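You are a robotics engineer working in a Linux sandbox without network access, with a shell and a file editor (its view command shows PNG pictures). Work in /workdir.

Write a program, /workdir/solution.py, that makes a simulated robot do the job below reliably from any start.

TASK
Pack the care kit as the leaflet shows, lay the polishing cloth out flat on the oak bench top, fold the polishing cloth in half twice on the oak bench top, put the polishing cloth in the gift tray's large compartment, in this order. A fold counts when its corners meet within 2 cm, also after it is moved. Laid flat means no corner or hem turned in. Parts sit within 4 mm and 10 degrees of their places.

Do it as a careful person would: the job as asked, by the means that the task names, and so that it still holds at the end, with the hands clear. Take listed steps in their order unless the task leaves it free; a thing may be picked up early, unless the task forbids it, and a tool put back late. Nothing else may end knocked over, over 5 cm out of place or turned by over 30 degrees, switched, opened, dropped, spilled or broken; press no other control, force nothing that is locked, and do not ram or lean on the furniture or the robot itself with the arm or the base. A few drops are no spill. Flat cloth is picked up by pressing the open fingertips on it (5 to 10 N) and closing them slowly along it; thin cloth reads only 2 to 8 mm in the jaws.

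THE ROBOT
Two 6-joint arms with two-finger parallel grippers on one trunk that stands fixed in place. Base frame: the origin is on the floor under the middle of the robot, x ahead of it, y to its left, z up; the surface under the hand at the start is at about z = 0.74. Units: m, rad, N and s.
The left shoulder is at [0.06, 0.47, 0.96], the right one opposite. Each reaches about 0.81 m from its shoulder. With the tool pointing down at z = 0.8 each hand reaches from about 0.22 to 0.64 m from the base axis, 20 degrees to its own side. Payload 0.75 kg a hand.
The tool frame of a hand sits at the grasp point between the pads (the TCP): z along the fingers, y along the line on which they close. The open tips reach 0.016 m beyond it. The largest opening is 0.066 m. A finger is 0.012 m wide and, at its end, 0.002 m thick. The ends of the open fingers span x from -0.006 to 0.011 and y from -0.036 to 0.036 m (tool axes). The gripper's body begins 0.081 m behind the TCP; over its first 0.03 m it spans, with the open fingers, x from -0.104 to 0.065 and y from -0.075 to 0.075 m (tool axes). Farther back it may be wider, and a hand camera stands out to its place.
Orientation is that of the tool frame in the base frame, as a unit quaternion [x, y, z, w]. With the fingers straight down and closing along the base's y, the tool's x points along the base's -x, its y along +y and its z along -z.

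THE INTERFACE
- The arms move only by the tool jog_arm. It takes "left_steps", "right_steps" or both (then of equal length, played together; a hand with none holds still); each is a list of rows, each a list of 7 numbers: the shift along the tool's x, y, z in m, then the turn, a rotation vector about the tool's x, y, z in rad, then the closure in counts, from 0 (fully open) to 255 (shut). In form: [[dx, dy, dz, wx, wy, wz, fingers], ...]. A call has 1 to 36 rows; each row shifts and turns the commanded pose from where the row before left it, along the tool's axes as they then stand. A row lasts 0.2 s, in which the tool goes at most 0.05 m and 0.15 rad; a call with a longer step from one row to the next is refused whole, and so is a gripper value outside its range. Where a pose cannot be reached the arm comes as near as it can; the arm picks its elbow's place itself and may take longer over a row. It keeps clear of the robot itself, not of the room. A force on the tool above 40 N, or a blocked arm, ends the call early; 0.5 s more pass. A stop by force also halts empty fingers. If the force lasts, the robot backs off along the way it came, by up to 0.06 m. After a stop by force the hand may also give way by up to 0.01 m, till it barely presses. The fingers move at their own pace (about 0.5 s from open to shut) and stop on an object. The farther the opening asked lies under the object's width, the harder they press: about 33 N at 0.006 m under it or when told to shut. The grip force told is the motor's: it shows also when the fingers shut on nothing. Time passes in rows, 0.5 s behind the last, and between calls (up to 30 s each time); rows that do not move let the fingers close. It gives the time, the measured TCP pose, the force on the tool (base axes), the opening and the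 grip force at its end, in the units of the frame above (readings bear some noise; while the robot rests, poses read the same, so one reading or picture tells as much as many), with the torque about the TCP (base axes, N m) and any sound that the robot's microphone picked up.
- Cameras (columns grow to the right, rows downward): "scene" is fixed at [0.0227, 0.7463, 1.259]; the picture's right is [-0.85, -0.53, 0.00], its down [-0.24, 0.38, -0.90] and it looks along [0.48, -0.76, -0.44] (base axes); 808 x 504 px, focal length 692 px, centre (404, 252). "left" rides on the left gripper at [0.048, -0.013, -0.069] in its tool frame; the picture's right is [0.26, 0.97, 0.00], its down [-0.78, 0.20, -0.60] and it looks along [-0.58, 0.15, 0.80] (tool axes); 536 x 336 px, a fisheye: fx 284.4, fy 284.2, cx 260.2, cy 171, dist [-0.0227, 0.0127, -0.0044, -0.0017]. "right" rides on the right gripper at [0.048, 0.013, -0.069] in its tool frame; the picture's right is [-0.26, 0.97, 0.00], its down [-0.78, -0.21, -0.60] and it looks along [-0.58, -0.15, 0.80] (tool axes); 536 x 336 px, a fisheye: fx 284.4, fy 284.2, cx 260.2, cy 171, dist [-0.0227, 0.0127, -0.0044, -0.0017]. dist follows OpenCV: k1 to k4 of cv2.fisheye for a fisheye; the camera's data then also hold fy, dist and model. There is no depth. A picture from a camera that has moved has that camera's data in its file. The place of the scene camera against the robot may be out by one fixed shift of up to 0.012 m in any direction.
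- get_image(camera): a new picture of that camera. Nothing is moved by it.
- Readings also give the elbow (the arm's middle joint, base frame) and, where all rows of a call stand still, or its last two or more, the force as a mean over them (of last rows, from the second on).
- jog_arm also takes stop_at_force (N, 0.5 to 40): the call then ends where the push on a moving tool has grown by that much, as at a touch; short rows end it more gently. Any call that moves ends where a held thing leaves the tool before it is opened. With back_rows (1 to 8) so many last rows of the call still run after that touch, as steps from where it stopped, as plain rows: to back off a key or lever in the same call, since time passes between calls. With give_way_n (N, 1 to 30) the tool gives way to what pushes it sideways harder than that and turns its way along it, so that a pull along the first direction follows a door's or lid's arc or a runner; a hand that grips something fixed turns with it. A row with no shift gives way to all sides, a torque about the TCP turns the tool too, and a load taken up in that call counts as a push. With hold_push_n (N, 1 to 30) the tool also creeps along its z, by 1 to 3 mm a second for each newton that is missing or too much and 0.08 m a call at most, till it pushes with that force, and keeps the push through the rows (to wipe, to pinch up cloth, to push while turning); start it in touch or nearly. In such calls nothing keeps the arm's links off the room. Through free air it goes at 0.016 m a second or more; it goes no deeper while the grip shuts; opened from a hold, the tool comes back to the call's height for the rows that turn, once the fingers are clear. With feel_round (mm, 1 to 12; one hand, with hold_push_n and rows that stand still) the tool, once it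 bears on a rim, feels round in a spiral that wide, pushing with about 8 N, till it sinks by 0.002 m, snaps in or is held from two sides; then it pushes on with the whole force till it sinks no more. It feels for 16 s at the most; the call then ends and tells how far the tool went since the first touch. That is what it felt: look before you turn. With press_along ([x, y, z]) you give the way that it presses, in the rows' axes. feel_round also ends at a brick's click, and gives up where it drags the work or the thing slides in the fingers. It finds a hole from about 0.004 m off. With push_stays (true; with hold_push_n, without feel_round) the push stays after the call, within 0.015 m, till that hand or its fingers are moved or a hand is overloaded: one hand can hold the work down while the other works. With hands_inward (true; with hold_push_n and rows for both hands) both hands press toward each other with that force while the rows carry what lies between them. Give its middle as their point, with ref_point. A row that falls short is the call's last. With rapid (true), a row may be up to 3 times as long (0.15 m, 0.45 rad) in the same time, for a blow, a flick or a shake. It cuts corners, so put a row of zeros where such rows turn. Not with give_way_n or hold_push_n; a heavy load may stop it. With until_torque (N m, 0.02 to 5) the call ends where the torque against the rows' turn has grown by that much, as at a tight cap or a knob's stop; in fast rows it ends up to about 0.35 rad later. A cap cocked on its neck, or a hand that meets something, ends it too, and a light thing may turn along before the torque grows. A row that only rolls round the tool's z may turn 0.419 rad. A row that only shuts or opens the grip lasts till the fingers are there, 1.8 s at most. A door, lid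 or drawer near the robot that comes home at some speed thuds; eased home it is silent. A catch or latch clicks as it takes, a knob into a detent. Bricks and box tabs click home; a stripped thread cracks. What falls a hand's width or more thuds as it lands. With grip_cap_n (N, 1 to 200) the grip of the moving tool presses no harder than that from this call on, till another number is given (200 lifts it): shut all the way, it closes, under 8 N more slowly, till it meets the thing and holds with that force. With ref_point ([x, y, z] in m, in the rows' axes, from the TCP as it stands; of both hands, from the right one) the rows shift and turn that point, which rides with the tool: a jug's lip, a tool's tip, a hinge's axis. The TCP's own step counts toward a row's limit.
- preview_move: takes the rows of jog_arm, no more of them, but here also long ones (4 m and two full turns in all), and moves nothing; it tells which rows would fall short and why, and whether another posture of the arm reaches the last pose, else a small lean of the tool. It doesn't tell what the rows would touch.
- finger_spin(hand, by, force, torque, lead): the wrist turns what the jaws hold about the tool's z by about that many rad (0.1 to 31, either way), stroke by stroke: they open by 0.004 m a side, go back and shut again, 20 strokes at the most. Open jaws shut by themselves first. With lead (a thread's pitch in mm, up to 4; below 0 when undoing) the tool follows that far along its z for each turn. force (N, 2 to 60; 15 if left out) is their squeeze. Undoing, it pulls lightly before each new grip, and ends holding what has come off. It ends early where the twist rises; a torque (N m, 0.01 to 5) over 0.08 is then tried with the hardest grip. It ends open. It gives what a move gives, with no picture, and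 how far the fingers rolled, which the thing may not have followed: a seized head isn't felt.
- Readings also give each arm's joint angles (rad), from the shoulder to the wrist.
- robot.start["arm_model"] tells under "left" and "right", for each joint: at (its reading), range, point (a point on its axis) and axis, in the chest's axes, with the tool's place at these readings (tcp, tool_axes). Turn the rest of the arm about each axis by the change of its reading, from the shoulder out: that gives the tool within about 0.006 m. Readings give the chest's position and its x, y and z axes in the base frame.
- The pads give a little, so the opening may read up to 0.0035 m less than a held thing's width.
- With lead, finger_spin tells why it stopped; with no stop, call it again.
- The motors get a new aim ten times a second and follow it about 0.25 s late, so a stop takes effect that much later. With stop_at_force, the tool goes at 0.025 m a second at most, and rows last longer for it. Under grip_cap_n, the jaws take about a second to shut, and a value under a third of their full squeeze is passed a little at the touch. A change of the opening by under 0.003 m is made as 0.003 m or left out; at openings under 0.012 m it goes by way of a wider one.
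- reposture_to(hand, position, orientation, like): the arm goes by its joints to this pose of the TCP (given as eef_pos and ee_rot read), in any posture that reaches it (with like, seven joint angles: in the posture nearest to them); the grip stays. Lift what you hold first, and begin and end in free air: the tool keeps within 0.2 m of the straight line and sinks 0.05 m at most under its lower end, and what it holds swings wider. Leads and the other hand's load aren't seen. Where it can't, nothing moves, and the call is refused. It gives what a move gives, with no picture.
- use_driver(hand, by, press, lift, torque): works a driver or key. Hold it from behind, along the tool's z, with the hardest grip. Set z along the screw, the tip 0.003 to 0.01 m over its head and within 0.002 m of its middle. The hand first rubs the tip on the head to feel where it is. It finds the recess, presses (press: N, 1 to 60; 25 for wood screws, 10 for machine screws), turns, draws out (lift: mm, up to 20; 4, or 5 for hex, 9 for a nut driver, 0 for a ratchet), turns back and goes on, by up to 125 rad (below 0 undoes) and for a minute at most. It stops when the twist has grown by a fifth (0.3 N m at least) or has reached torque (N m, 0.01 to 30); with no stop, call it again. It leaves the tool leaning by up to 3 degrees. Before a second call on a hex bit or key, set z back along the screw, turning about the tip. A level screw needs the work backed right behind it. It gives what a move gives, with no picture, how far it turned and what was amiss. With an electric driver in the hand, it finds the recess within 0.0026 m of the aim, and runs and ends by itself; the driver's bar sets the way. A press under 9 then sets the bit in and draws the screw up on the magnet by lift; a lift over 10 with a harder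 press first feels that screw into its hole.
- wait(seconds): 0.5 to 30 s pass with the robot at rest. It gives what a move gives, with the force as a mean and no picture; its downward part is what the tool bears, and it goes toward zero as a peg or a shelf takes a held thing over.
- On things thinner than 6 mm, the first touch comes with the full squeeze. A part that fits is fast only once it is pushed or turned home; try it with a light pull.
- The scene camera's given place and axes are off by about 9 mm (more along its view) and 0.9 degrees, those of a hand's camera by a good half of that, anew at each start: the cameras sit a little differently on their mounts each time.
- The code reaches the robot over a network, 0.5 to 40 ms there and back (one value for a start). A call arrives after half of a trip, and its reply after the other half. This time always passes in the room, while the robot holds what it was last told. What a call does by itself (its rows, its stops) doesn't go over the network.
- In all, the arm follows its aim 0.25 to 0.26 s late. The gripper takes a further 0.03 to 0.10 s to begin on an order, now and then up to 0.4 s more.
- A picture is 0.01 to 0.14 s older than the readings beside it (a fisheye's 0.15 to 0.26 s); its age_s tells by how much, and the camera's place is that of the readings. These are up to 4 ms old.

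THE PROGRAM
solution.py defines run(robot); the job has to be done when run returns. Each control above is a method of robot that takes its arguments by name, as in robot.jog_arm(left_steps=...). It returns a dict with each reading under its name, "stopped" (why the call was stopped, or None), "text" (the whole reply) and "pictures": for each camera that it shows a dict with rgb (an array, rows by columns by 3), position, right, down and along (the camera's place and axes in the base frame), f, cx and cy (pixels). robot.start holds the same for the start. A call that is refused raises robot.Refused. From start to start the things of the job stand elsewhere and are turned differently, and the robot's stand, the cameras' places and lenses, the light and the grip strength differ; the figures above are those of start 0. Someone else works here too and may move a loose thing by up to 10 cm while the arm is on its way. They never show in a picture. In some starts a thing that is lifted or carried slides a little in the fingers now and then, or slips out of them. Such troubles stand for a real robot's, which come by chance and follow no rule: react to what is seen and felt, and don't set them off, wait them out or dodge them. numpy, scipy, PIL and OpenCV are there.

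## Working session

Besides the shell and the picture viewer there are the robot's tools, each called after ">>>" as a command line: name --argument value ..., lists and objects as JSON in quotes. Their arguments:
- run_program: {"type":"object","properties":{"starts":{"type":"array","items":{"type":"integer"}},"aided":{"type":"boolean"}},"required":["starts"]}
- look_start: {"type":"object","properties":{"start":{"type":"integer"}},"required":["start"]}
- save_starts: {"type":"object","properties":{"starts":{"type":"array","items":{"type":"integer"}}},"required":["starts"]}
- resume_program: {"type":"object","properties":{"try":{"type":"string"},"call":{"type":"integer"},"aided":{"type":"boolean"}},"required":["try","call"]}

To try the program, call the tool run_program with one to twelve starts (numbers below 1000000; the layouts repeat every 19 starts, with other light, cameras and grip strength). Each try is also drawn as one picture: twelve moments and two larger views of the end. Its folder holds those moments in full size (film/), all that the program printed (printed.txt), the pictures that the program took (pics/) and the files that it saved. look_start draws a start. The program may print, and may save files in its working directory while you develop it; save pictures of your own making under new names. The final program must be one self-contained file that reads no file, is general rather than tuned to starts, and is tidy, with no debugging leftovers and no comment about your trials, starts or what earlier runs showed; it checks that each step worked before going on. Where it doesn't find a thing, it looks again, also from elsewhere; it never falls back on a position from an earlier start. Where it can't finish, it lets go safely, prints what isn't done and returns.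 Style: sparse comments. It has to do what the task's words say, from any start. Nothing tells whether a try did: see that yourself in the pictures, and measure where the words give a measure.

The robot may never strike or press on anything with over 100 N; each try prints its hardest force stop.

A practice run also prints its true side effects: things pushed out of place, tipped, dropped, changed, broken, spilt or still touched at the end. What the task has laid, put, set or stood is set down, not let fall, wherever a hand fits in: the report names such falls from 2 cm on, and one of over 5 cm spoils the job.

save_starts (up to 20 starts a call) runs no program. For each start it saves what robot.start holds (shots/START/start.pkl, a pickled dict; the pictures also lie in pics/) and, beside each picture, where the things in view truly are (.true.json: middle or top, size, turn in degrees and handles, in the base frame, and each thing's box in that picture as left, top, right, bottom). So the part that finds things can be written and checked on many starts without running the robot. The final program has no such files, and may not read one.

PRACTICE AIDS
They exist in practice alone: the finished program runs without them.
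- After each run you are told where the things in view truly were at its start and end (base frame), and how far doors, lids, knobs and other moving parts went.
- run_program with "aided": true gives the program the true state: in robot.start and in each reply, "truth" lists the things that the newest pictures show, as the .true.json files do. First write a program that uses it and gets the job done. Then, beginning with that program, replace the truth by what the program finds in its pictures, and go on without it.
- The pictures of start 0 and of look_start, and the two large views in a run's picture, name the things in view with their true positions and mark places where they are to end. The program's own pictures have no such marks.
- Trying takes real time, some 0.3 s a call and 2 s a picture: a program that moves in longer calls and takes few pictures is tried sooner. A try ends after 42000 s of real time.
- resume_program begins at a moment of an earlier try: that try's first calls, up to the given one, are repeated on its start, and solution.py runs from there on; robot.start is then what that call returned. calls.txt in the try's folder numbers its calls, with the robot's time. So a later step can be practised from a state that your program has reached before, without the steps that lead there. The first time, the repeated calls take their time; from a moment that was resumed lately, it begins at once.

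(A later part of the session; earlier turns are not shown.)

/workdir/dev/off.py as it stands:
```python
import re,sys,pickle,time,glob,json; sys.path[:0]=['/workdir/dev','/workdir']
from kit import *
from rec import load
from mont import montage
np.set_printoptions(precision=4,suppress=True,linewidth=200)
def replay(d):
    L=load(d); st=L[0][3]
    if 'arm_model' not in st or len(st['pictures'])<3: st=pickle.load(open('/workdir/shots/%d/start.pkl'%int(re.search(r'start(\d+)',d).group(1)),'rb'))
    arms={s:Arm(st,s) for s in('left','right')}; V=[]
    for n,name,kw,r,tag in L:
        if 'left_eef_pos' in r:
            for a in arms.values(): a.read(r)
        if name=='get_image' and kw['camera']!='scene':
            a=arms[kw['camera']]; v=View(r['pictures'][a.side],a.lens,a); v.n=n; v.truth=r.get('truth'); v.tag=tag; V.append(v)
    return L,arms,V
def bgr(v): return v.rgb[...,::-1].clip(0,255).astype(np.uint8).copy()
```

```bash
cd /workdir; cat src/k_outline.py
```

```text
def cloth_tip(view, place, way):
    """The cloth's outermost point near a place in a close picture, or that place if the picture shows none."""
    plan = Plan(place[:2] - 0.035, place[:2] + 0.035, 0.001)
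    colours, seen = plan.lay(view, BENCH_Z + 0.002)
    points = plan.xy[morph(seen & is_cloth(colours), cv2.MORPH_OPEN, 1)]
    tip = at(points[np.argmax(points @ way[:2])], 0) if len(points) else place
    return tip if norm(tip - place) < 0.02 and view.sees(at(tip + 0.004 * way, BENCH_Z)) else place


class Corner:
    """A point of the cloth's outline that may be one of its own corners."""

    def __init__(self, outline, index):
        def along(a, b):
            return outline.points[(index + np.arange(a, b, np.sign(b))) % len(outline.points)]

        def blur(a, b):
            return sample(outline.blur, outline.PLAN.cells(along(a, b))).mean()
        self.index, self.place, self.spoke = index, outline.points[index], outline.points[index] - outline.centre
        self.legs = [unit(along(12 * s, 22 * s).mean(0) - along(2 * s, 9 * s).mean(0)) for s in (1, -1)]
        self.angle, self.blur = angle(*self.legs), blur(-5, 5) + 0.23 * max(blur(3, 25), blur(-3, -25))

    def chance(self, tail):
        """Own corners tend to be square, to lie flat, to stand far out and to trail behind."""
        odds = math.exp(1.25 * unit(self.spoke) @ tail + 16 * norm(self.spoke) - 2.5 * abs(self.angle - 1.5) - 300 * self.blur - 0.3)
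        return odds / (1 + odds)


class Outline:
    """The cloth as seen from above. Where the views disagree on its edge (`blur`), it is off the bench."""
    SIDE = 0.28
    PLAN = Plan((0.1, -0.8), (1.0, 0.8), 0.002)

    def __init__(self, views, z=BENCH_Z + 0.002):
        self.z = z
        cloth, ground, seen = np.any([self.classify(view) for view in views], 0)
        self.blur = cv2.distanceTransform(morph(cloth, cv2.MORPH_CLOSE, 2).astype(np.uint8), cv2.DIST_L2, 3) * self.PLAN.cell
        self.trace(cloth & ~ground)
        self.hidden = self.PLAN.xy[morph(self.mask, cv2.MORPH_DILATE, 2) & ~seen]

    def classify(self, view):
        colours, seen = self.PLAN.lay(view, self.z)
        seen &= np.linalg.norm(self.PLAN.xy - view.c[:2], axis=-1) < 1.6 * (view.c[2] - self.z)
        return seen & is_cloth(colours), seen & (is_wood(colours) | is_tray(colours)), seen

    def trace(self, mask):
        mask = largest(morph(morph(mask, cv2.MORPH_CLOSE, 2), cv2.MORPH_OPEN, 1))
        self.mask = ndimage.binary_fill_holes(mask)
        self.share, self.corners = self.mask.sum() * (self.PLAN.cell / self.SIDE) ** 2, []
        if self.share < 0.04:
            return
        self.centre = at(self.PLAN.xy[self.mask].mean(0), 0)
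        ring = cv2.findContours(self.mask.astype(np.uint8), cv2.RETR_EXTERNAL, cv2.CHAIN_APPROX_NONE)[0][0][:, 0]
        ring = ndimage.gaussian_filter1d(self.PLAN.places(ring), 0.8, axis=0, mode="wrap")
        run = np.r_[0, np.cumsum(np.linalg.norm(np.diff(ring, axis=0), axis=1))]
        marks = np.arange(0, run[-1], self.PLAN.cell)
        self.points = np.column_stack([np.interp(marks, run, ring[:, 0]), np.interp(marks, run, ring[:, 1]), 0 * marks])
        before, after = unit(self.points - np.roll(self.points, 12, 0)), unit(np.roll(self.points, -12, 0) - self.points)
        bend = np.arctan2(np.cross(before, after)[:, 2], (before * after).sum(1))
        bend *= np.sign(bend.sum())
        peaks = (bend > 0.65) & (bend == ndimage.maximum_filter1d(bend, 25, mode="wrap"))
        self.corners = [Corner(self, i) for i in np.flatnonzero(peaks)]

    def refresh(self, view):
        """Takes a close picture's word for what it shows; tells whether the cloth is still where it was."""
        cloth, ground, _ = self.classify(view)
        changed = (cloth & ~self.mask) | (ground & self.mask)
        self.trace(cloth | (self.mask & ~ground))
        return self.share >= 0.04 and not morph(changed, cv2.MORPH_OPEN, 9).any()

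    def extreme(self, direction):
        return self.points[np.argmax(self.points @ direction)]

    def inside(self, margin):
        """Places on the cloth that keep a margin from its edge, or as much of one as there is."""
        depth = cv2.distanceTransform(self.mask.astype(np.uint8), cv2.DIST_L2, 5) * self.PLAN.cell
        places = self.PLAN.xy[depth >= min(margin, 0.7 * depth.max())]
        return np.column_stack([places, np.zeros(len(places))])

    def covers(self, place):
        return sample(self.mask.astype(np.float32), self.PLAN.cells(place)) > 0.5

    def overlap(self, thing):
        return self.mask[self.PLAN.fill(thing.footprint())].mean()

    def hem(self, place, outward):
        """Where the cloth ends on the line through a place."""
        line = at(place, 0) + np.arange(-0.08, 0.08, 0.001)[:, None] * outward
        inside = self.covers(line)
        if not inside.any():
            raise Trouble("the cloth's hem is not where it was")
        return line[inside][-1]

    def corner(self, a, b):
        """Where the edges that face two directions meet."""
        tip = self.extreme(a + b)
        return self.hem(tip - 0.025 * b, a) @ a * a + self.hem(tip - 0.025 * a, b) @ b * b

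    def beside(self, corner, offset):
        """The place at an offset from a corner, which is followed if it has slid since it was seen."""
        def unlike(other):
            return norm(other.place - corner.place) + 0.04 * sum(map(angle, other.legs, corner.legs))
        limit = 0.06 if self.covers(corner.place + 0.01 * unit(sum(corner.legs))) else 0.13
        corner.place = min((c for c in self.corners if unlike(c) < limit), key=unlike, default=corner).place
        return corner.place + offset

    def is_hem(self, a, b):
        """Whether one whole hem runs straight between two corners."""
        across, (i, j) = np.cross(UP, unit(b.place - a.place)), sorted((a.index, b.index))
        off = np.abs((self.points - a.place) @ across)
        bulge = min(off[i:j].max(), np.r_[off[j:], off[:i]].max())
        return bulge < 0.025 and 0.19 < norm(b.place - a.place) < 0.295 and min(a.angle, b.angle) > 0.75

    def straight_edge(self, corners):
        """A place well along the longest straight edge that leaves one of the corners, and the way inward there."""
        def run(index, sense):
            line = self.points[(index + sense * np.arange(3, 76)) % len(self.points)]
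            count = max(n for n in range(1, len(line)) if np.abs(np.cross(line[:n] - line[0], unit(line[n] - line[0]))).max() < 0.004)
            return line[:count + 1]
        line = max((run(k, sense) for k in [c.index for c in corners] or [0] for sense in (1, -1)), key=len)
        inward = np.cross(UP, unit(line[-1] - line[0]))
        return line[-len(line) // 8], inward * np.sign(inward @ (self.centre - line[-1]))

    def yaw(self):
        return wrap(4 * math.radians(cv2.minAreaRect((self.points[:, :2] * 1000).astype(np.float32))[2])) / 4

    def square(self):
        """The corners that the cloth would have if it lay quite flat."""
        middle, _, degrees = cv2.minAreaRect((self.points[:, :2] * 1000).astype(np.float32))
        return np.array([at(corner, 0) for corner in rectangle(np.array(middle) / 1000, math.radians(degrees), self.SIDE / 2)])

    def misses(self, places):
        outside = cv2.distanceTransform((~self.mask).astype(np.uint8), cv2.DIST_L2, 5) * self.PLAN.cell
        return sample(outside, self.PLAN.cells(places))

    def shortfall(self):
        """How far the cloth falls short of a full square at worst, and toward which side."""
        rim = np.linspace(self.square(), np.roll(self.square(), 1, 0), 12, endpoint=False).reshape(-1, 3)
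        misses = self.misses(rim)
        return misses.max(), unit(rim[np.argmax(misses)] - self.centre)

    def curled(self):
        """Those corners of the full square at which the cloth falls short or stands up."""
        def blur(corner):
            return sample(self.blur, self.PLAN.cells(self.points[np.argsort(np.linalg.norm(self.points - corner, axis=1))[:20]])).max()
        return [corner for corner in self.square() if self.misses(corner) > 0.0145 or blur(corner) > 0.005]

    def flat(self):
        square = sum(c.angle < 1.95 for c in self.corners) == len(self.corners) == 4
        return square and self.share > 0.915 and self.shortfall()[0] < 0.02

    def folded(self, times, slack=0.0):
        """Whether the cloth has the size and the square shape that one or two even folds give it."""
        sides = np.sort(cv2.minAreaRect((self.points[:, :2] * 1000).astype(np.float32))[1]) / 1000
        usual, filled = (0.145, 0.283) if times == 1 else (0.143, 0.152), self.share * self.SIDE ** 2 / sides.prod()
        return np.abs(sides - usual).max() < 0.016 + slack and filled > 0.86 - 10 * slack

    def slide(self, views, outward, depth, farthest):
        """Finds how the cloth's end toward `outward` has slid inward; gives the map from old places to new."""
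        end = self.points @ outward > self.extreme(outward) @ outward - depth
        normal = np.cross(UP, unit(np.roll(self.points, -3, 0) - np.roll(self.points, 3, 0)))[end][::2]
        points = self.points[end][::2]
        normal *= np.sign(((points - self.centre) * normal).sum())
        cloth, ground, _ = np.any([self.classify(view) for view in views], 0)
        field, middle = cv2.GaussianBlur(np.where(ground, -1, cloth).astype(np.float32), (0, 0), 2), points.mean(0)

        def fit(turn, shifts):
            inner, outer = (sample(field, self.PLAN.cells((points + s * normal - middle) @ rz(turn).T + middle + shifts[:, None]))
                            for s in (-0.003, 0.005))
            scores = (np.minimum(inner, -outer).clip(0) + inner.clip(None, 0)).sum(1)
            return scores.max(), turn, shifts[np.argmax(scores)]
        turn, shift = 0.0, -farthest / 2 * outward
        for along, aside, sway, step in ((farthest / 2, 0.06, 0.4, 0.004), (0.005, 0.005, 0.035, 0.001)):
            shifts = np.array([shift + a * outward + b * np.cross(UP, outward)
                               for a in np.arange(-along, along, step) for b in np.arange(-aside, aside, step)])
            score, turn, shift = max(fit(turn + t, shifts) for t in np.arange(-sway, sway, 7 * step))
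        if score < 6:
            raise Trouble("the cloth's far hem is out of sight")
        return lambda p: rz(turn) @ (p - middle) + middle + shift
```

```bash
cd /workdir; cat src/c_arm.py src/d_rig.py
```

```text
class Trouble(Exception):
    """A step cannot go on as planned."""


def shell(low, high, step=0.014):
    """Points on the edges of a box and on its face toward the fingertips."""
    axes = [np.linspace(a, b, math.ceil((b - a) / step) + 1) for a, b in zip(low, high)]
    points = np.array(list(itertools.product(*axes)))
    outer = np.isclose(points, low) | np.isclose(points, high)
    return points[(outer.sum(1) >= 2) | np.isclose(points[:, 2], high[2])]


HAND_BODY = np.vstack([shell((-0.022, -0.075, -0.108), (0.024, 0.075, -0.081)),
                       shell((-0.104, -0.022, -0.138), (-0.06, 0.022, -0.101)),
                       shell((0.035, -0.025, -0.1), (0.065, 0.025, -0.073)),
                       shell((-0.022, -0.03, -0.2), (0.022, 0.03, -0.125), 0.03)])
HAND_BALLS = np.array([[-0.08, 0, -0.118], [-0.04, 0, -0.12], [0.045, 0, -0.085], [0, 0, -0.135], [0, 0, -0.17]]
                      + [[0, y, z] for z in (-0.095, -0.055) for y in (-0.055, -0.02, 0.02, 0.055)]
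                      + [[0, -0.02, -0.012], [0, 0.02, -0.012]])
BALL_RADII = np.array([0.035] * 21 + [0.027] * 4 + [0.02] * 2)
TIPS = np.array([0.0035, 0.0, TIP])


@functools.lru_cache(maxsize=None)
def finger_points(width):
    depths = (0, 0.006, 0.012, 0.02, 0.028, 0.036, 0.045, 0.055, 0.065, 0.075)
    return np.vstack([finger_section(width, side, d) for side in (-1, 1) for d in depths])


def tip_pose(xy, height, R):
    """The tool's pose with its fingertips at a height over a place on the bench."""
    return at(xy, BENCH_Z + height + 0.005 * abs(R[2, 0])) - R @ TIPS, R


def finger_pose(xy, height, R, opening):
    """The pose of a leaning tool with the lower of its fingertips at a height over a place."""
    return tip_pose(xy, height, R)[0] + R[:, 1] * np.sign(R[2, 1]) * opening / 2, R


class Arm:
    """One arm and its camera. `errors` holds joint offsets, joint sag, and the camera's shift and turn."""
    SPREAD = np.array([0.03, 0.015, 0.015, 0.06, 0.03, 0.02] + [0.002, 0.002, 0.002] + [0.005] * 3 + [0.006] * 3)
    LAG = np.array([0.002, 0.019, 0.006, 0.0015, 0.003, 0.001])

    def __init__(self, start, side):
        self.side = side
        self.chain = Chain(start["arm_model"][side], np.array(start["chest position"]))
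        self.outward = math.copysign(1.0, self.chain.shoulder[1])
        self.errors = np.zeros(len(self.SPREAD))
        self.read(start)
        self.rest()
        self.opening, self.load = OPEN, np.zeros((0, 3))
        picture, (p, R) = start["pictures"][side], self.chain.pose(self.q)
        axes = np.column_stack([picture[k] for k in ("right", "down", "along")])
        self.nominal_mount = R.T @ (picture["position"] - p), Rotation.from_matrix(R.T @ axes).as_matrix()
        self.lens, self.gains = Lens(picture), np.ones(3, np.float32)

    def read(self, reply):
        q = self.chain.joints(reply[self.side + "_joint angles"])
        miss = np.array(reply[self.side + "_eef_pos"]) - self.chain.pose(q)[0]
        J = self.chain.jacobian(q)[:3]
        self.q = q + J.T @ np.linalg.solve(J @ J.T + 0.01 * np.eye(3), miss)
        self.width = reply[self.side + "_width"]
        self.force = np.array(reply[self.side + "_ft_force"])

    def rest(self):
        """Takes the measured pose as the commanded one."""
        self.goal, self.lead, self.command = self.q.copy(), np.zeros(6), self.chain.pose(self.q)

    def astray(self):
        (p, R), (wanted, facing) = self.pose(), self.aim()
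        return norm(p - wanted) > 0.045 or norm(rotvec(R.T @ facing)) > 0.2

    def offsets(self, q, errors):
        bend = np.array([0, math.sin(q[1] + self.chain.crook), math.sin(q[1] + q[2]) - 1, math.sin(q[3]), 0, 0])
        return errors[:6] + bend * np.r_[0, errors[6:9], 0, 0]

    def pose(self, q=None, errors=None):
        q = self.q if q is None else q
        return self.chain.pose(q + self.offsets(q, self.errors if errors is None else errors))

    def aim(self):
        return self.pose(self.goal)

    def solve(self, p, R, slack=0.0):
        q = self.chain.solve(p, R, slack)
        return None if q is None else q - self.offsets(q, self.errors)

    def leaning(self, p, R, slack=0.012):
        """R, leant away from the shoulder as little as brings the place p into reach."""
        axis = unit(np.cross(at(p - self.chain.shoulder, 0), UP))
        for lean in np.arange(0, 1.3, 0.02):
            leant = rot(axis * lean) @ R
            if self.chain.solve(p, leant, slack) is not None:
                return leant
        return R

    def track(self, poses, q=None, pieces=12):
        """Joint angles along straight lines through the poses, or None where the arm cannot follow."""
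        q, track = self.goal if q is None else q, []
        p0, R0 = self.pose(q)
        for p, R in poses:
            turn = rotvec(R0.T @ R)
            for t in np.arange(1, pieces + 1) / pieces:
                before, q = q, self.solve(p0 + t * (p - p0), R0 @ rot(turn * t))
                if q is None or np.abs(q - before).max() > 1.2:
                    return None
                track.append(q)
            p0, R0 = p, R
        return track

    def tips(self):
        p, R = self.pose()
        return p + R @ TIPS

    def upright(self, share=1.0):
        """The tool's orientation with a share of its lean taken out."""
        R = self.aim()[1]
        return blend(R, swing(R[:, 2], -UP) @ R, share)

    def balls(self, q):
        """The middles of balls that cover the arm and the hand."""
        points, _, p, R = self.chain.links(q + self.offsets(q, self.errors))
        return np.vstack([np.linspace(points[1], points[2], 6)[2:], np.linspace(points[2], points[3], 9)[1:],
                          p + HAND_BALLS @ R.T])

    def mount(self, errors=None):
        e = self.errors if errors is None else errors
        return self.nominal_mount[0] + e[9:12], rot(e[12:15]) @ self.nominal_mount[1]

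    def camera(self, q, errors=None):
        (p, R), (m, M) = self.pose(q, errors), self.mount(errors)
        return p + R @ m, R @ M

    def clear_pixels(self, width):
        """The part of the hand camera's picture that its own fingers leave free."""
        clear = (self.lens.grid[..., 2] > 0.5).astype(np.uint8)
        clear[[0, -1]] = clear[:, [0, -1]] = 0
        m, M = self.mount()
        for side in (-1, 1):
            tip, middle, back = (finger_section(width, side, d) for d in (0.0, 0.046, 0.075))
            bulge = np.array([[0, 0, 0], [0, side * 0.014, 0]] * 2)
            for solid in (np.vstack([tip, middle]), np.vstack([middle + bulge, back + bulge * 0.3])):
                t = np.linspace(0, 1, 6)[:, None, None, None]
                points = (solid[:, None] * t + solid[None] * (1 - t)).reshape(-1, 3)
                hull = cv2.convexHull(np.round(self.lens.pixels((points - m) @ M)).astype(np.int32))
                cv2.fillConvexPoly(clear, hull, 0)
        return cv2.erode(clear, disc(2))

    def facing(self, target, distance, R, ray=(-0.3, 0.0, 0.95)):
        """The tool's place from which its camera has the target ahead of the fingertips."""
        return np.asarray(target, float) - R @ (unit(ray) * distance + self.mount()[0])

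    def row(self, q, opening):
        """The jog row to joint angles q; it leads each joint by what its friction holds back."""
        change = np.clip(self.lead + 10 * (q - self.goal), -self.LAG, self.LAG) - self.lead
        p0, R0 = self.command
        for share in (1.0, 0.5, 0.2, 0.0):
            p1, R1 = self.chain.pose(q + self.lead + share * change)
            if norm(p1 - p0) < 0.049:
                break
        shift, turn = R0.T @ (p1 - p0), rotvec(R0.T @ R1)
        shift, turn = shift / max(1.0, norm(shift) / 0.0495), turn / max(1.0, norm(turn) / 0.148)
        self.goal, self.lead, self.opening = q, self.lead + share * change, opening
        self.command = p0 + R0 @ shift, R0 @ rot(turn)
        return [*map(float, shift), *map(float, turn), round(255 * (1 - opening / OPEN))]


class Stopped(Trouble):
    """The robot ended a move early."""


class Rig:
    """Both arms and the cameras."""

    def __init__(self, robot):
        self.robot, self.clock = robot, robot.start["clock"]
        self.left, self.right = self.arms = Arm(robot.start, "left"), Arm(robot.start, "right")
        self.scene_lens = Lens(robot.start["pictures"]["scene"])
        self.room = {"bench": [Solid((0.7, 0, BENCH_Z - 0.1), np.eye(3), (0.6, 1.0, 0.1))],
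                     "trunk": [Solid((0, 0, 0.7), np.eye(3), (0.178, 0.6, 0.135))]}

    def other(self, arm):
        return self.right if arm is self.left else self.left

    def look(self, arm=None):
        name = arm.side if arm else "scene"
        return View(self.robot.get_image(camera=name)["pictures"][name], arm.lens if arm else self.scene_lens, arm)

    def play(self, rows, trust=0.5, **options):
        """Runs jog rows; `trust` is how much of the miss at the end is put down to the commanded pose."""
        count = len(next(iter(rows.values())))
        for i in range(0, count, 36):
            try:
                reply = self.robot.jog_arm(**{a.side + "_steps": r[i:i + 36] for a, r in rows.items()}, **options)
            except self.robot.Refused as refusal:
                reply = dict(self.robot.wait(seconds=0.5), stopped=str(refusal))
            self.clock = reply["clock"]
            for arm in self.arms:
                arm.read(reply)
            astray = i + 36 >= count and trust and any(arm.astray() for arm in rows)
            if reply["stopped"] or astray:
                for arm in rows:
                    arm.rest()
                raise Stopped(reply["stopped"] or "an arm has not got to its goal")
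        for arm in rows:
            arm.command = arm.chain.pose(arm.goal + arm.lead + trust * (arm.q - arm.goal))

    def follow(self, tracks, speed=0.2, opening=None, still=0, **options):
        """Moves along tracks of joint angles, of one length for both arms, at a limited pace."""
        tracks = {a: np.vstack([a.goal] + list(t)) for a, t in tracks.items()}
        cost = 1e-6
        for arm, track in tracks.items():
            poses = [arm.chain.pose(q) for q in track]
            cost = np.maximum(cost, [max(norm(b[0] - a[0]) / min(0.2 * speed, 0.042), norm(rotvec(a[1].T @ b[1])) / 0.12)
                                     for a, b in zip(poses, poses[1:])])
            cost = np.maximum(cost, np.abs(np.diff(track, axis=0)).max(1) / 0.14)
        clock = np.r_[0, np.cumsum(cost)]
        times = np.linspace(0, clock[-1], math.ceil(clock[-1]) + 1)[1:]
        if clock[-1] > 2 and speed > 0.05:
            times = np.r_[0.3 * times[0], times[:-1], clock[-1] - 0.3 * times[0], clock[-1]]
        rows = {}
        for arm, track in tracks.items():
            steps = np.column_stack([np.interp(times, clock, column) for column in track.T])
            width = arm.opening if opening is None else opening
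            rows[arm] = [arm.row(q, width) for q in list(steps) + [steps[-1]] * still]
        self.play(rows, **options)

    def move(self, paths, speed=0.2, **options):
        """Moves tools in straight lines through lists of poses."""
        tracks = {arm: arm.track(poses) for arm, poses in paths.items()}
        if any(track is None for track in tracks.values()):
            raise Trouble("a pose is out of reach")
        self.follow(tracks, speed, **options)

    def home_in(self, arm, pose, point):
        """Comes down to a pose until a point of the tool reads true; friction then acts alike on the way on down."""
        p, R = pose
        q, back = arm.solve(p, R), arm.solve(p + 0.008 * UP, R)
        if q is None or back is None:
            raise Trouble("a pose is out of reach")
        back += 0.004 * np.sign(back - q)
        for _ in range(4):
            self.play({arm: [arm.row(k, arm.opening) for k in (back, back, (back + q) / 2, q, q)]}, trust=0.6)
            place, facing = arm.pose()
            if norm((place + facing @ point - p - R @ point) * (1, 1, 0.25)) < 0.0011:
                return

    def push(self, arm, rows, force, **options):
        """Runs rows while the tool bears down with a force."""
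        with contextlib.suppress(Stopped):
            self.play({arm: rows}, trust=0, hold_push_n=force, press_along=(-arm.aim()[1][2]).tolist(), **options)
            arm.goal = arm.q.copy()
            p, R = arm.chain.pose(arm.q + arm.lead)
            arm.command = p - 0.003 * UP, R

    def grip(self, arms, opening, rows=1, **options):
        steps = {a: [a.row(a.goal, w) for w in np.linspace(a.opening, opening, rows + 1)[1:]] for a in arms}
        self.play(steps, trust=0.0, **options)

    def gap(self, points, ignore=()):
        """The least distance from points to the known things in the room."""
        return min(solid.gaps(points).min() for name, solids in self.room.items() if name not in ignore
                   for solid in solids)

    def hand_gap(self, pose, opening, ignore=(), touch=()):
        """The room round a hand at a pose; its fingers alone may touch the things named in `touch`."""
        p, R = pose
        return min(self.gap(p + finger_points(round(opening, 3)) @ R.T, (*ignore, *touch)),
                   self.gap(p + HAND_BODY @ R.T, ignore) - 0.003)

    def arm_gap(self, arm, q, opening=None):
        (p, R), opening = arm.pose(q), arm.opening if opening is None else opening
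        points = np.vstack([finger_points(round(opening, 3)), HAND_BODY, arm.load])
        return min(self.gap(p + points @ R.T), self.gap(arm.balls(q)[3:12]) - 0.03)

    def apart(self, arm, q, other_q=None):
        other = self.other(arm)
        offsets = arm.balls(q)[:, None] - other.balls(other.goal if other_q is None else other_q)
        return float((np.linalg.norm(offsets, axis=-1) - BALL_RADII - BALL_RADII[:, None]).min())

    def route(self, arm, q, opening):
        """Joint angles by which the arm gets to q clear of the room and the other arm, or None."""
        def raised(q, z, pull):
            p, R = arm.pose(q)
            p = at(p - pull * unit(at(p - arm.chain.shoulder, 0)), max(z, p[2]))
            lifted = arm.solve(p, arm.leaning(p, R))
            return q if lifted is None or np.abs(lifted - q).max() > 1.2 else lifted

        def clear(way):
            track = np.vstack([np.linspace(a, b, int(np.abs((b - a) * [1, 1, 1, 0.4, 0.4, 0.2]).max() / 0.04) + 2)[1:]
                               for a, b in zip(way, way[1:])])
            for k in track:
                p = arm.pose(k)[0]
                need = min([0.018] + [gap - 0.003 + 0.1 * max(0.0, norm(p - place) - 0.04) for place, gap in ends])
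                if self.arm_gap(arm, k, opening) < need or self.apart(arm, k) < between:
                    return None
            return track
        ends = [(arm.pose(k)[0], self.arm_gap(arm, k, opening)) for k in (arm.goal, q)]
        between = min(0.015, self.apart(arm, arm.goal) - 0.003)
        for z, pull in ((0, 0), (0.84, 0), (0.87, 0), (0.9, 0), (0.93, 0), (0.96, 0.06), (0.87, 0.15), (1.05, 0.04), (1.05, 0.15)):
            track = clear([arm.goal, raised(arm.goal, z, pull), raised(q, z, pull), q] if z else [arm.goal, q])
            if track is not None:
                return track
        return None

    def go(self, arm, q, opening=None, speed=0.2, alone=True, **options):
        """Takes an arm through free air to joint angles q; if it works alone, the other one makes way."""
        if q is None:
            raise Trouble("a pose is out of reach")
        widest = max(arm.opening, opening or 0.0, arm.width)
        track = self.route(arm, q, widest)
        if track is None and alone:
            self.park(self.other(arm))
            track = self.route(arm, q, widest)
        if track is None:
            raise Trouble(f"there is no free way for the {arm.side} arm")
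        self.follow({arm: track}, speed, opening, **options)

    def park(self, arm):
        q = arm.solve(arm.chain.shoulder + [0.27, -0.05 * arm.outward, 0.07], downward(0))
        if np.abs(q - arm.goal).max() > 0.1:
            self.go(arm, q, alone=False)
```

```bash
cd /workdir/dev; cat ed.py x_r.py x_cloth.py x_job.py mk.py sum.sh; cat d7.py; ls
```

```text
"""ed.sub(file,old,new); ed.fn(file,name,new_source) replaces a def (method or function)"""
import re,glob
def path(f): return glob.glob('/workdir/src/%s_*.py'%f)[0] if len(f)==1 else f
def sub(f,a,b):
    p=path(f); s=open(p).read(); assert s.count(a)==1,(s.count(a),a); open(p,'w').write(s.replace(a,b))
def fn(f,name,new):
    p=path(f); L=open(p).read().split('\n')
    I=[i for i,l in enumerate(L) if re.match(r'\s*(def|class) %s\b'%name,l)]; assert len(I)==1,(name,I); i=I[0]
    ind=len(L[i])-len(L[i].lstrip()); j=i+1
    while j<len(L) and (not L[j].strip() or len(L[j])-len(L[j].lstrip())>ind): j+=1
    while not L[j-1].strip(): j-=1
    while L[i-1].strip().startswith('@'): i-=1
    new=new.strip('\n').split('\n') if new.strip() else []
    if not new:
        while not L[i-1].strip(): i-=1
    open(p,'w').write('\n'.join(L[:i]+new+L[j:]))

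LIMIT=520
@guarded
def run(robot):
    setup(robot).finish()
import sys; sys.path[:0]=['/workdir/dev']
from tracer import *
import glob
trace(Folder,'see see_basket draw_out take_middle trail lay turn tow open_out spread recover take_hem take_midline first_fold take_end second_fold take_fold stow smooth pat shift take_corners move_basket finish',saving=('see',))
_see=Folder.see
def see(s,*a,**k):
    if G.rec.clock>LIMIT and G.rec.tag in ('spread','open_out'): raise SystemError('time')
    o=_see(s,*a,**k); t=G.ctx.pop('after',None)
    if t:
        (pairs if t=='F1' else f2)(t); z=np.sort(cv2.minAreaRect((o.points[:,:2]*1000).astype(np.float32))[1]); ok=o.folded(1 if t=='F1' else 2,.012*(t=='IN'))
        if ok and CLOSE and (t!='IN' or G.ctx.get('patted')): close(s,o,t)
        log('size' if ok else 'CHECK',z.round().astype(int).tolist(),'%.2f'%o.share,'gap %d'%(1000*s.tray.compartment_gap(o.points)) if t=='IN' else '')
    return o
Folder.see=see; LIMIT=700; CLOSE=0
def close(s,o,t):
    a,b=s.axes(o); tag=G.rec.tag; G.rec.tag='close'+t
    for k in dict(F1=(1,-1),F2=(1,),IN=(-1,))[t]:
        w=unit(k*a+b); inspect(s.rig,s.main,at(o.extreme(w)-.012*w,.745),.15,[(bearing(-w)+x,.6) for x in (-.6,.6)])
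    G.rec.tag=tag
for n,t in dict(first_fold='F1',second_fold='F2',stow='IN',pat='IN').items():
    def w(fn,t=t):
        def g(*a): fn(*a); G.ctx['after']=t; G.ctx['patted']=fn.__name__=='pat'
        return g
    setattr(Folder,n,w(getattr(Folder,n)))
def C(): return np.array(truth('polishing cloth')['own_corners'])+G.off
_pinch=Folder.pinch
def pinch(s,arm,*a):
    r=_pinch(s,arm,*a); s.rig.look(arm); c=C()-arm.tips(); log('pinch',arm.side,r,'%.1f'%(arm.width*1000),mm(min(c,key=norm))); return r
Folder.pinch=pinch
_grip=Rig.grip
def grip(s,arms,*a,**k):
    if G.rec.tag in ('first_fold','second_fold'): s.look(s.right); log('release',*[mm(x.tips()-[0,0,.74]) for x in arms],cloth())
    _grip(s,arms,*a,**k)
Rig.grip=grip
_play=Rig.play
def play(s,rows,*a,**k):
    if G.rec.tag=='second_fold' and len(rows)==2 and len(rows[s.left])==2: s.look(s.right); log('release',*[mm(x.tips()-[0,0,.74]) for x in rows],cloth())
    _play(s,rows,*a,**k)
Rig.play=play
_tm=Folder.take_midline
def tm(s,o): _tm(s,o); s.rig.look(s.main); log('pinched')
Folder.take_midline=tm
def at_state(robot,run):
    d='%s_start%d'%(run,start_no()); t=robot.start['clock']
    N=[int(re.search(r'state(\d+)',p).group(1)) for p in glob.glob('/workdir/runs/%s/state*.pkl'%d)]
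    T=[(int(l.split()[0]),float(l.split()[1])) for l in open('/workdir/runs/%s/calls.txt'%d) if l[0].isdigit()]
    return resume(robot,d,min((abs(c-t),n) for n,c in T if n in N)[1])
def pairs(t='F1'):
    c=C(); b=min(([c[0]-c[1],c[3]-c[2]],[c[0]-c[3],c[1]-c[2]]),key=lambda r:max(map(norm,r))); log(t,mm(b)); return max(map(norm,b))
def f2(t='F2'):
    c=C(); c=c[np.argsort(c[:,2])]; d=max(norm((a-b)[:2]) for a in c for b in c); log(t,mm(c[1:]-c[0]),mm(d),mm(max(norm(a-b) for a in c for b in c))); return d
def setup(robot):
    rig=Rig(begin(robot)); tray,bench,basket=cached(rig)
    rig.room['parts']=[Solid(tray.pocket(n)+UP*h/2,np.eye(3),(0,0,h/2),rad) for n,rad,h in zip(Tray.POCKETS,(.01,.022,.015,.025,.01),(.064,.048,.076,.046,.064))]
    f=Folder(rig,tray,bench,basket,-1); G.ctx=dict(f=f,home=basket,quiet=('basket','walls')); f.last_seen=basket.place
    return f
def variant():
    n=int(open('/workdir/tmp/n').read()); open('/workdir/tmp/n','w').write(str(n+1)); return eval(open('/workdir/tmp/v').read())[n]
#MAIN
@guarded
def run(robot):
    setup(robot).finish()

LIMIT=1e9
def pst():
    n=G.ctx.get('name'); t=truth(n)
    return '' if not t else 'T%s t%d'%(mm(np.array(t['centre'])+G.off-[0,0,.74]),t['tilt'])
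Part.brief=lambda p:'%s t%.1f'%(mm(p.centre-[0,0,.74]),math.degrees(angle(p.R[:,2],UP)))
_adv=Packer.advance
def adv(s,n): G.ctx['name']=n; return _adv(s,n)
Packer.advance=adv
_w=Packer.watch
def watch(s):
    h0=s.held; t0=s.tray.place.copy(); r=_w(s); p=s.held.carried_by(s.arm.pose()); foot=p.centre-p.R[:,2]*p.shape.half[2]*np.sign(p.R[2,2]); se=s.nearest_seat(p)
    log('  miss',((foot-s.tray.pocket(p.name))*1000).round(1),'rot',np.degrees(rotvec(p.R@se.R.T)).round(1),'dheld',((s.held.centre-h0.centre)*1000).round(1),'%.1f'%math.degrees(angle(s.held.R[:,2],h0.R[:,2])),'dtray',((s.tray.place-t0)*1000).round(1)); return r
Packer.watch=watch
_pl=Packer.plan
def plan(s,p):
    g,k=_pl(s,p); log('  plan kind',k,'lean %.0f'%math.degrees(angle(g[0][1][:,2],-UP)),'slant %.0f'%math.degrees(angle(g[2].R[:,2],-UP)),'held',mm(g[2].centre)); return g,k
Packer.plan=plan
_cf=Packer.confirm
def confirm(s,names,views):
    r=_cf(s,names,views); log('  kit' if set(names)<=s.done else 'KIT',*['%s %s %.2f'%(n[:3],mm(s.parts[n].centre-s.nearest_seat(s.parts[n]).centre),s.parts[n].support(views,s.screens(n))[0]) for n in names]); return r
Packer.confirm=confirm
trace(Packer,'advance locate take enters insert set_down release pack',saving=('advance',),state=pst)
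_init=Job.__init__
def init(s,rig):
    _init(s,rig); G.ctx=dict(f=s,job=s,quiet=('board','basket','walls'))
    if truth('gift tray'): G.off=at(s.tray.place[:2]-truth('gift tray')['centre'][:2],0)
Job.__init__=init
_fin=Folder.finish
def fin(s): G.ctx['f']=s; return _fin(s)
Folder.finish=fin
#JOB
@guarded
def run(robot):
    kit.run(begin(robot)); log('END')
"""mk.py file : solution.py = head of x_cloth.py + file"""
import sys
open('/workdir/solution.py','w').write(open('/workdir/dev/x_cloth.py').read().split('#MAIN')[0]+open(sys.argv[1]).read())
for d in /workdir/runs/$1; do echo -n "${d##*start}: "; grep -E " (draw_out|trail|lay|turn|tow|spread|recover|smooth)@| (F1|F2|IN|TROUBLE|EXC|near|CHECK) " $d/log.txt | grep -v "near .* [23]$" | sed 's/, /,/g' | awk '/RAISED/{sub(/@.*/,"",$3); printf "!%s ",$3; next} /spread@/{printf "FLAT%s(%s,t%s) ",substr($NF,2),$1,$2; next} /@/{sub(/@.*/,"",$3); printf "%s%s ",($3=="turn"?"u":$3=="tow"?"w":$3),substr($NF,3); next} {$2=""; printf "{%s} ",substr($0,1,75)}'; echo; done
"""midline pinch: perceived target vs truth vs reached (along c1-c2)"""
from off import *
import t1
from s9 import last
print('         L: see, refreshed | hover, h16, h3 | gathered ; R same')
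for d in t1.dirs(sys.argv[1:]):
    X=t1.track(d); I=[i for i,x in enumerate(X) if x['tag']=='take_midline' and x['push'] and x['arms']=='l']
    if not I: continue
    i=I[0]; c=X[i-4]['c']
    if not(c[0,0]>c[3,0]+200 and c[1,1]>c[0,1]+200): continue
    lines=open(d+'/log.txt').read().split('\n'); l=[l for l in lines if ' see@' in l and int(l.split()[0])<X[i]['n']][-1]
    n1,n0=int(l.split()[0]),int(re.search(r'see@(\d+)',l).group(1)); f,off=last(d); L,arms,V=replay(d)
    for x in f.rig.arms: arms[x.side].errors=x.errors
    V=[v for v in V if n0<v.n<X[i]['n']]; [v.update() for v in V]; o=Outline([v for v in V if v.n<=n1]); a,b=f.axes(o)
    P=lambda w:1000*(o.hem((o.corner(a,w)+o.corner(-a,w))/2,w)-.02*w)
    p0=[P(-b),P(b)]; [o.refresh(v) for v in V if v.n>n1]; p1=[P(-b),P(b)]; s='%-8s'%t1.nm(d)
    for k,(u,w) in enumerate(((1,2),(0,3))):
        e=lambda t:'%3d'%round((t-(c[u]+c[w])/2)[:2]@unit(c[u]-c[w])[:2])
        s+=' '.join([e(p0[k]),e(p1[k]),'|',e(X[i-4]['tips'][k]),e(X[i-3]['tips'][k]),e(X[i-2]['tips'][k]),e(X[i+1]['tips'][k]),'lean %.1f'%angle(X[i-2]['R'][k][:,2],-UP),' ;'])
    print(s,t1.f(X[i-4]['tips'][0]),t1.f((X[i+17]['c'][1]-X[i+17]['c'][2])[:2]),flush=True)
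__pycache__
a.py
acts.sh
b.py
ba1.py
ba2.py
c1.py
cache.py
collect.py
common.py
common_old.py
d1.py
d10.py
d2.py
d3.py
d4.py
d5.py
d6.py
d7.py
d8.py
d9.py
dry.py
e.py
ed.py
ev.py
f1.py
f2.py
folds.py
fv.py
g1.py
g2.py
h1.py
j1.py
k1.py
k2.py
k3.py
k4.py
kit.py
lag.py
lag2.py
lag3.py
last.py
lg.sh
m1.py
m2.py
m3.py
m4.py
m5.py
m6.py
mid.py
mk.py
o1.py
off.py
outl.py
p0.py
p1.py
p10.py
p2.py
p3.py
p4.py
p5.py
p6.py
p7.py
p8.py
p9.py
par.sh
pk.sh
pl.sh
pp.py
pr.py
pv.py
q.py
reach.py
rec.py
s1.py
s10.py
s2.py
s3.py
s4.py
s5.py
s6.py
s7.py
s8.py
s9.py
sees.py
show.py
smoke.py
stub.py
sum.sh
t1.py
t2.py
t3.py
t4.py
t5.py
t6.py
t7.py
tracer.py
u1.py
u2.py
u3.py
u4.py
u5.py
u6.py
u7.py
u8.py
u9.py
v1.py
v2.py
v3.py
v4.py
v5.py
v6.py
w1.py
w2.py
x.txt
x2.py
x3.py
x_b.py
x_c.py
x_cloth.py
x_d.py
x_flat.py
x_job.py
x_mid.py
x_n.py
x_pack.py
x_r.py
x_s.py
```

```bash
cd /workdir/dev; timeout 550 python3 d7.py 115 114 2>&1 | tail -30; df -h /workdir | tail -1; du -sh /workdir/runs
```

```text
         L: see, refreshed | hover, h16, h3 | gathered ; R same
115_106  -1   1 |   1   3   3   4 lean 0.5  ; -1  -2 |  -3  -3  -2  -1 lean 0.0  ; [415,-70,60] [-10,9]
115_107   6   7 |   5  10   8  11 lean 0.6  ;  1   2 |   2   0   1   4 lean 0.0  ; [420,-73,61] [-4,-2]
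115_108   2   2 |   1   1   3   7 lean 0.6  ; -2  -6 |  -3  -7  -6  -4 lean 0.0  ; [415,-76,57] [-7,2]
115_109   1   4 |   5   5   7   9 lean 0.4  ;  0  -2 |  -2  -2  -1   1 lean 0.0  ; [411,-76,60] [5,1]
115_110   4   4 |   7   6   6   6 lean 0.6  ;  2  -1 |   2  -2  -3   0 lean 0.0  ; [421,-73,60] [-9,1]
115_111   5   6 |   6   5   9  13 lean 0.6  ;  1  -2 |  -1  -3  -2  -2 lean 0.0  ; [417,-78,60] [-8,2]
115_112   6   8 |   7   7  12  13 lean 0.5  ;  0  -1 |  -3  -2  -1   0 lean 0.0  ; [422,-74,60] [-7,14]
115_113  -1  -1 |   0  -2   0   3 lean 0.5  ;  0   0 |  -3  -1   0   1 lean 0.0  ; [418,-69,60] [-8,7]
115_114   4   5 |   6   6   8   9 lean 0.5  ;  4   2 |   1   1   2   4 lean 0.0  ; [419,-70,60] [-12,2]
115_115  -6  -5 |  -3  -2  -4  -2 lean 0.5  ; -9 -10 | -12 -12  -9  -8 lean 0.0  ; [401,-77,60] [-6,-2]
115_116   1   1 |   0  -1   0   5 lean 0.6  ; -5  -5 |  -5  -5  -6  -4 lean 0.0  ; [416,-79,60] [-8,4]
115_117   1   6 |   2   8   9  13 lean 0.6  ; -3  -3 |  -5  -3  -3  -2 lean 0.0  ; [419,-75,62] [-21,34]
114_0     2   4 |   4   4   6   8 lean 0.5  ; -1  -3 |  -1  -5  -3  -1 lean 0.0  ; [419,-70,63] [-7,3]
114_10   -3  -1 |  -3  -2   0   5 lean 0.6  ; -8 -10 | -10 -13 -10  -8 lean 0.0  ; [416,-81,63] [-11,0]
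114_12    2   1 |   3   1   1   5 lean 0.5  ;  0  -1 |  -2  -2  -1   0 lean 0.0  ; [422,-68,57] [-12,6]
114_15    1   1 |   4   4   2   2 lean 0.5  ; -2  -4 |  -3  -5  -4  -2 lean 0.0  ; [415,-72,60] [-9,4]
114_16    1   1 |   1   2   3   6 lean 0.4  ; -5  -6 |  -6  -6  -6  -4 lean 0.0  ; [415,-74,60] [-6,-1]
114_2    -1   1 |   0   1   2   7 lean 0.6  ; -6  -7 |  -9  -7  -7  -5 lean 0.0  ; [410,-82,61] [-12,3]
114_3    -1   0 |  -2   1   3   5 lean 0.6  ; -6  -7 |  -7  -7  -7  -6 lean 0.0  ; [407,-81,59] [-6,4]
114_4     1   6 |   2   7   7   9 lean 0.5  ; -3  -3 |  -8  -2  -2  -2 lean 0.0  ; [411,-69,61] [-12,3]
114_5    -3  -5 |  -1  -2  -3  -2 lean 0.6  ; -7  -8 |  -9  -8  -7  -6 lean 0.0  ; [415,-84,60] [-10,3]
114_7     1   0 |   1   0   4   5 lean 0.6  ; -4  -7 |  -6  -7  -6  -5 lean 0.0  ; [418,-78,58] [-5,3]
/dev/vda        252G   14G   68G  18% /
11G	/workdir/runs
```

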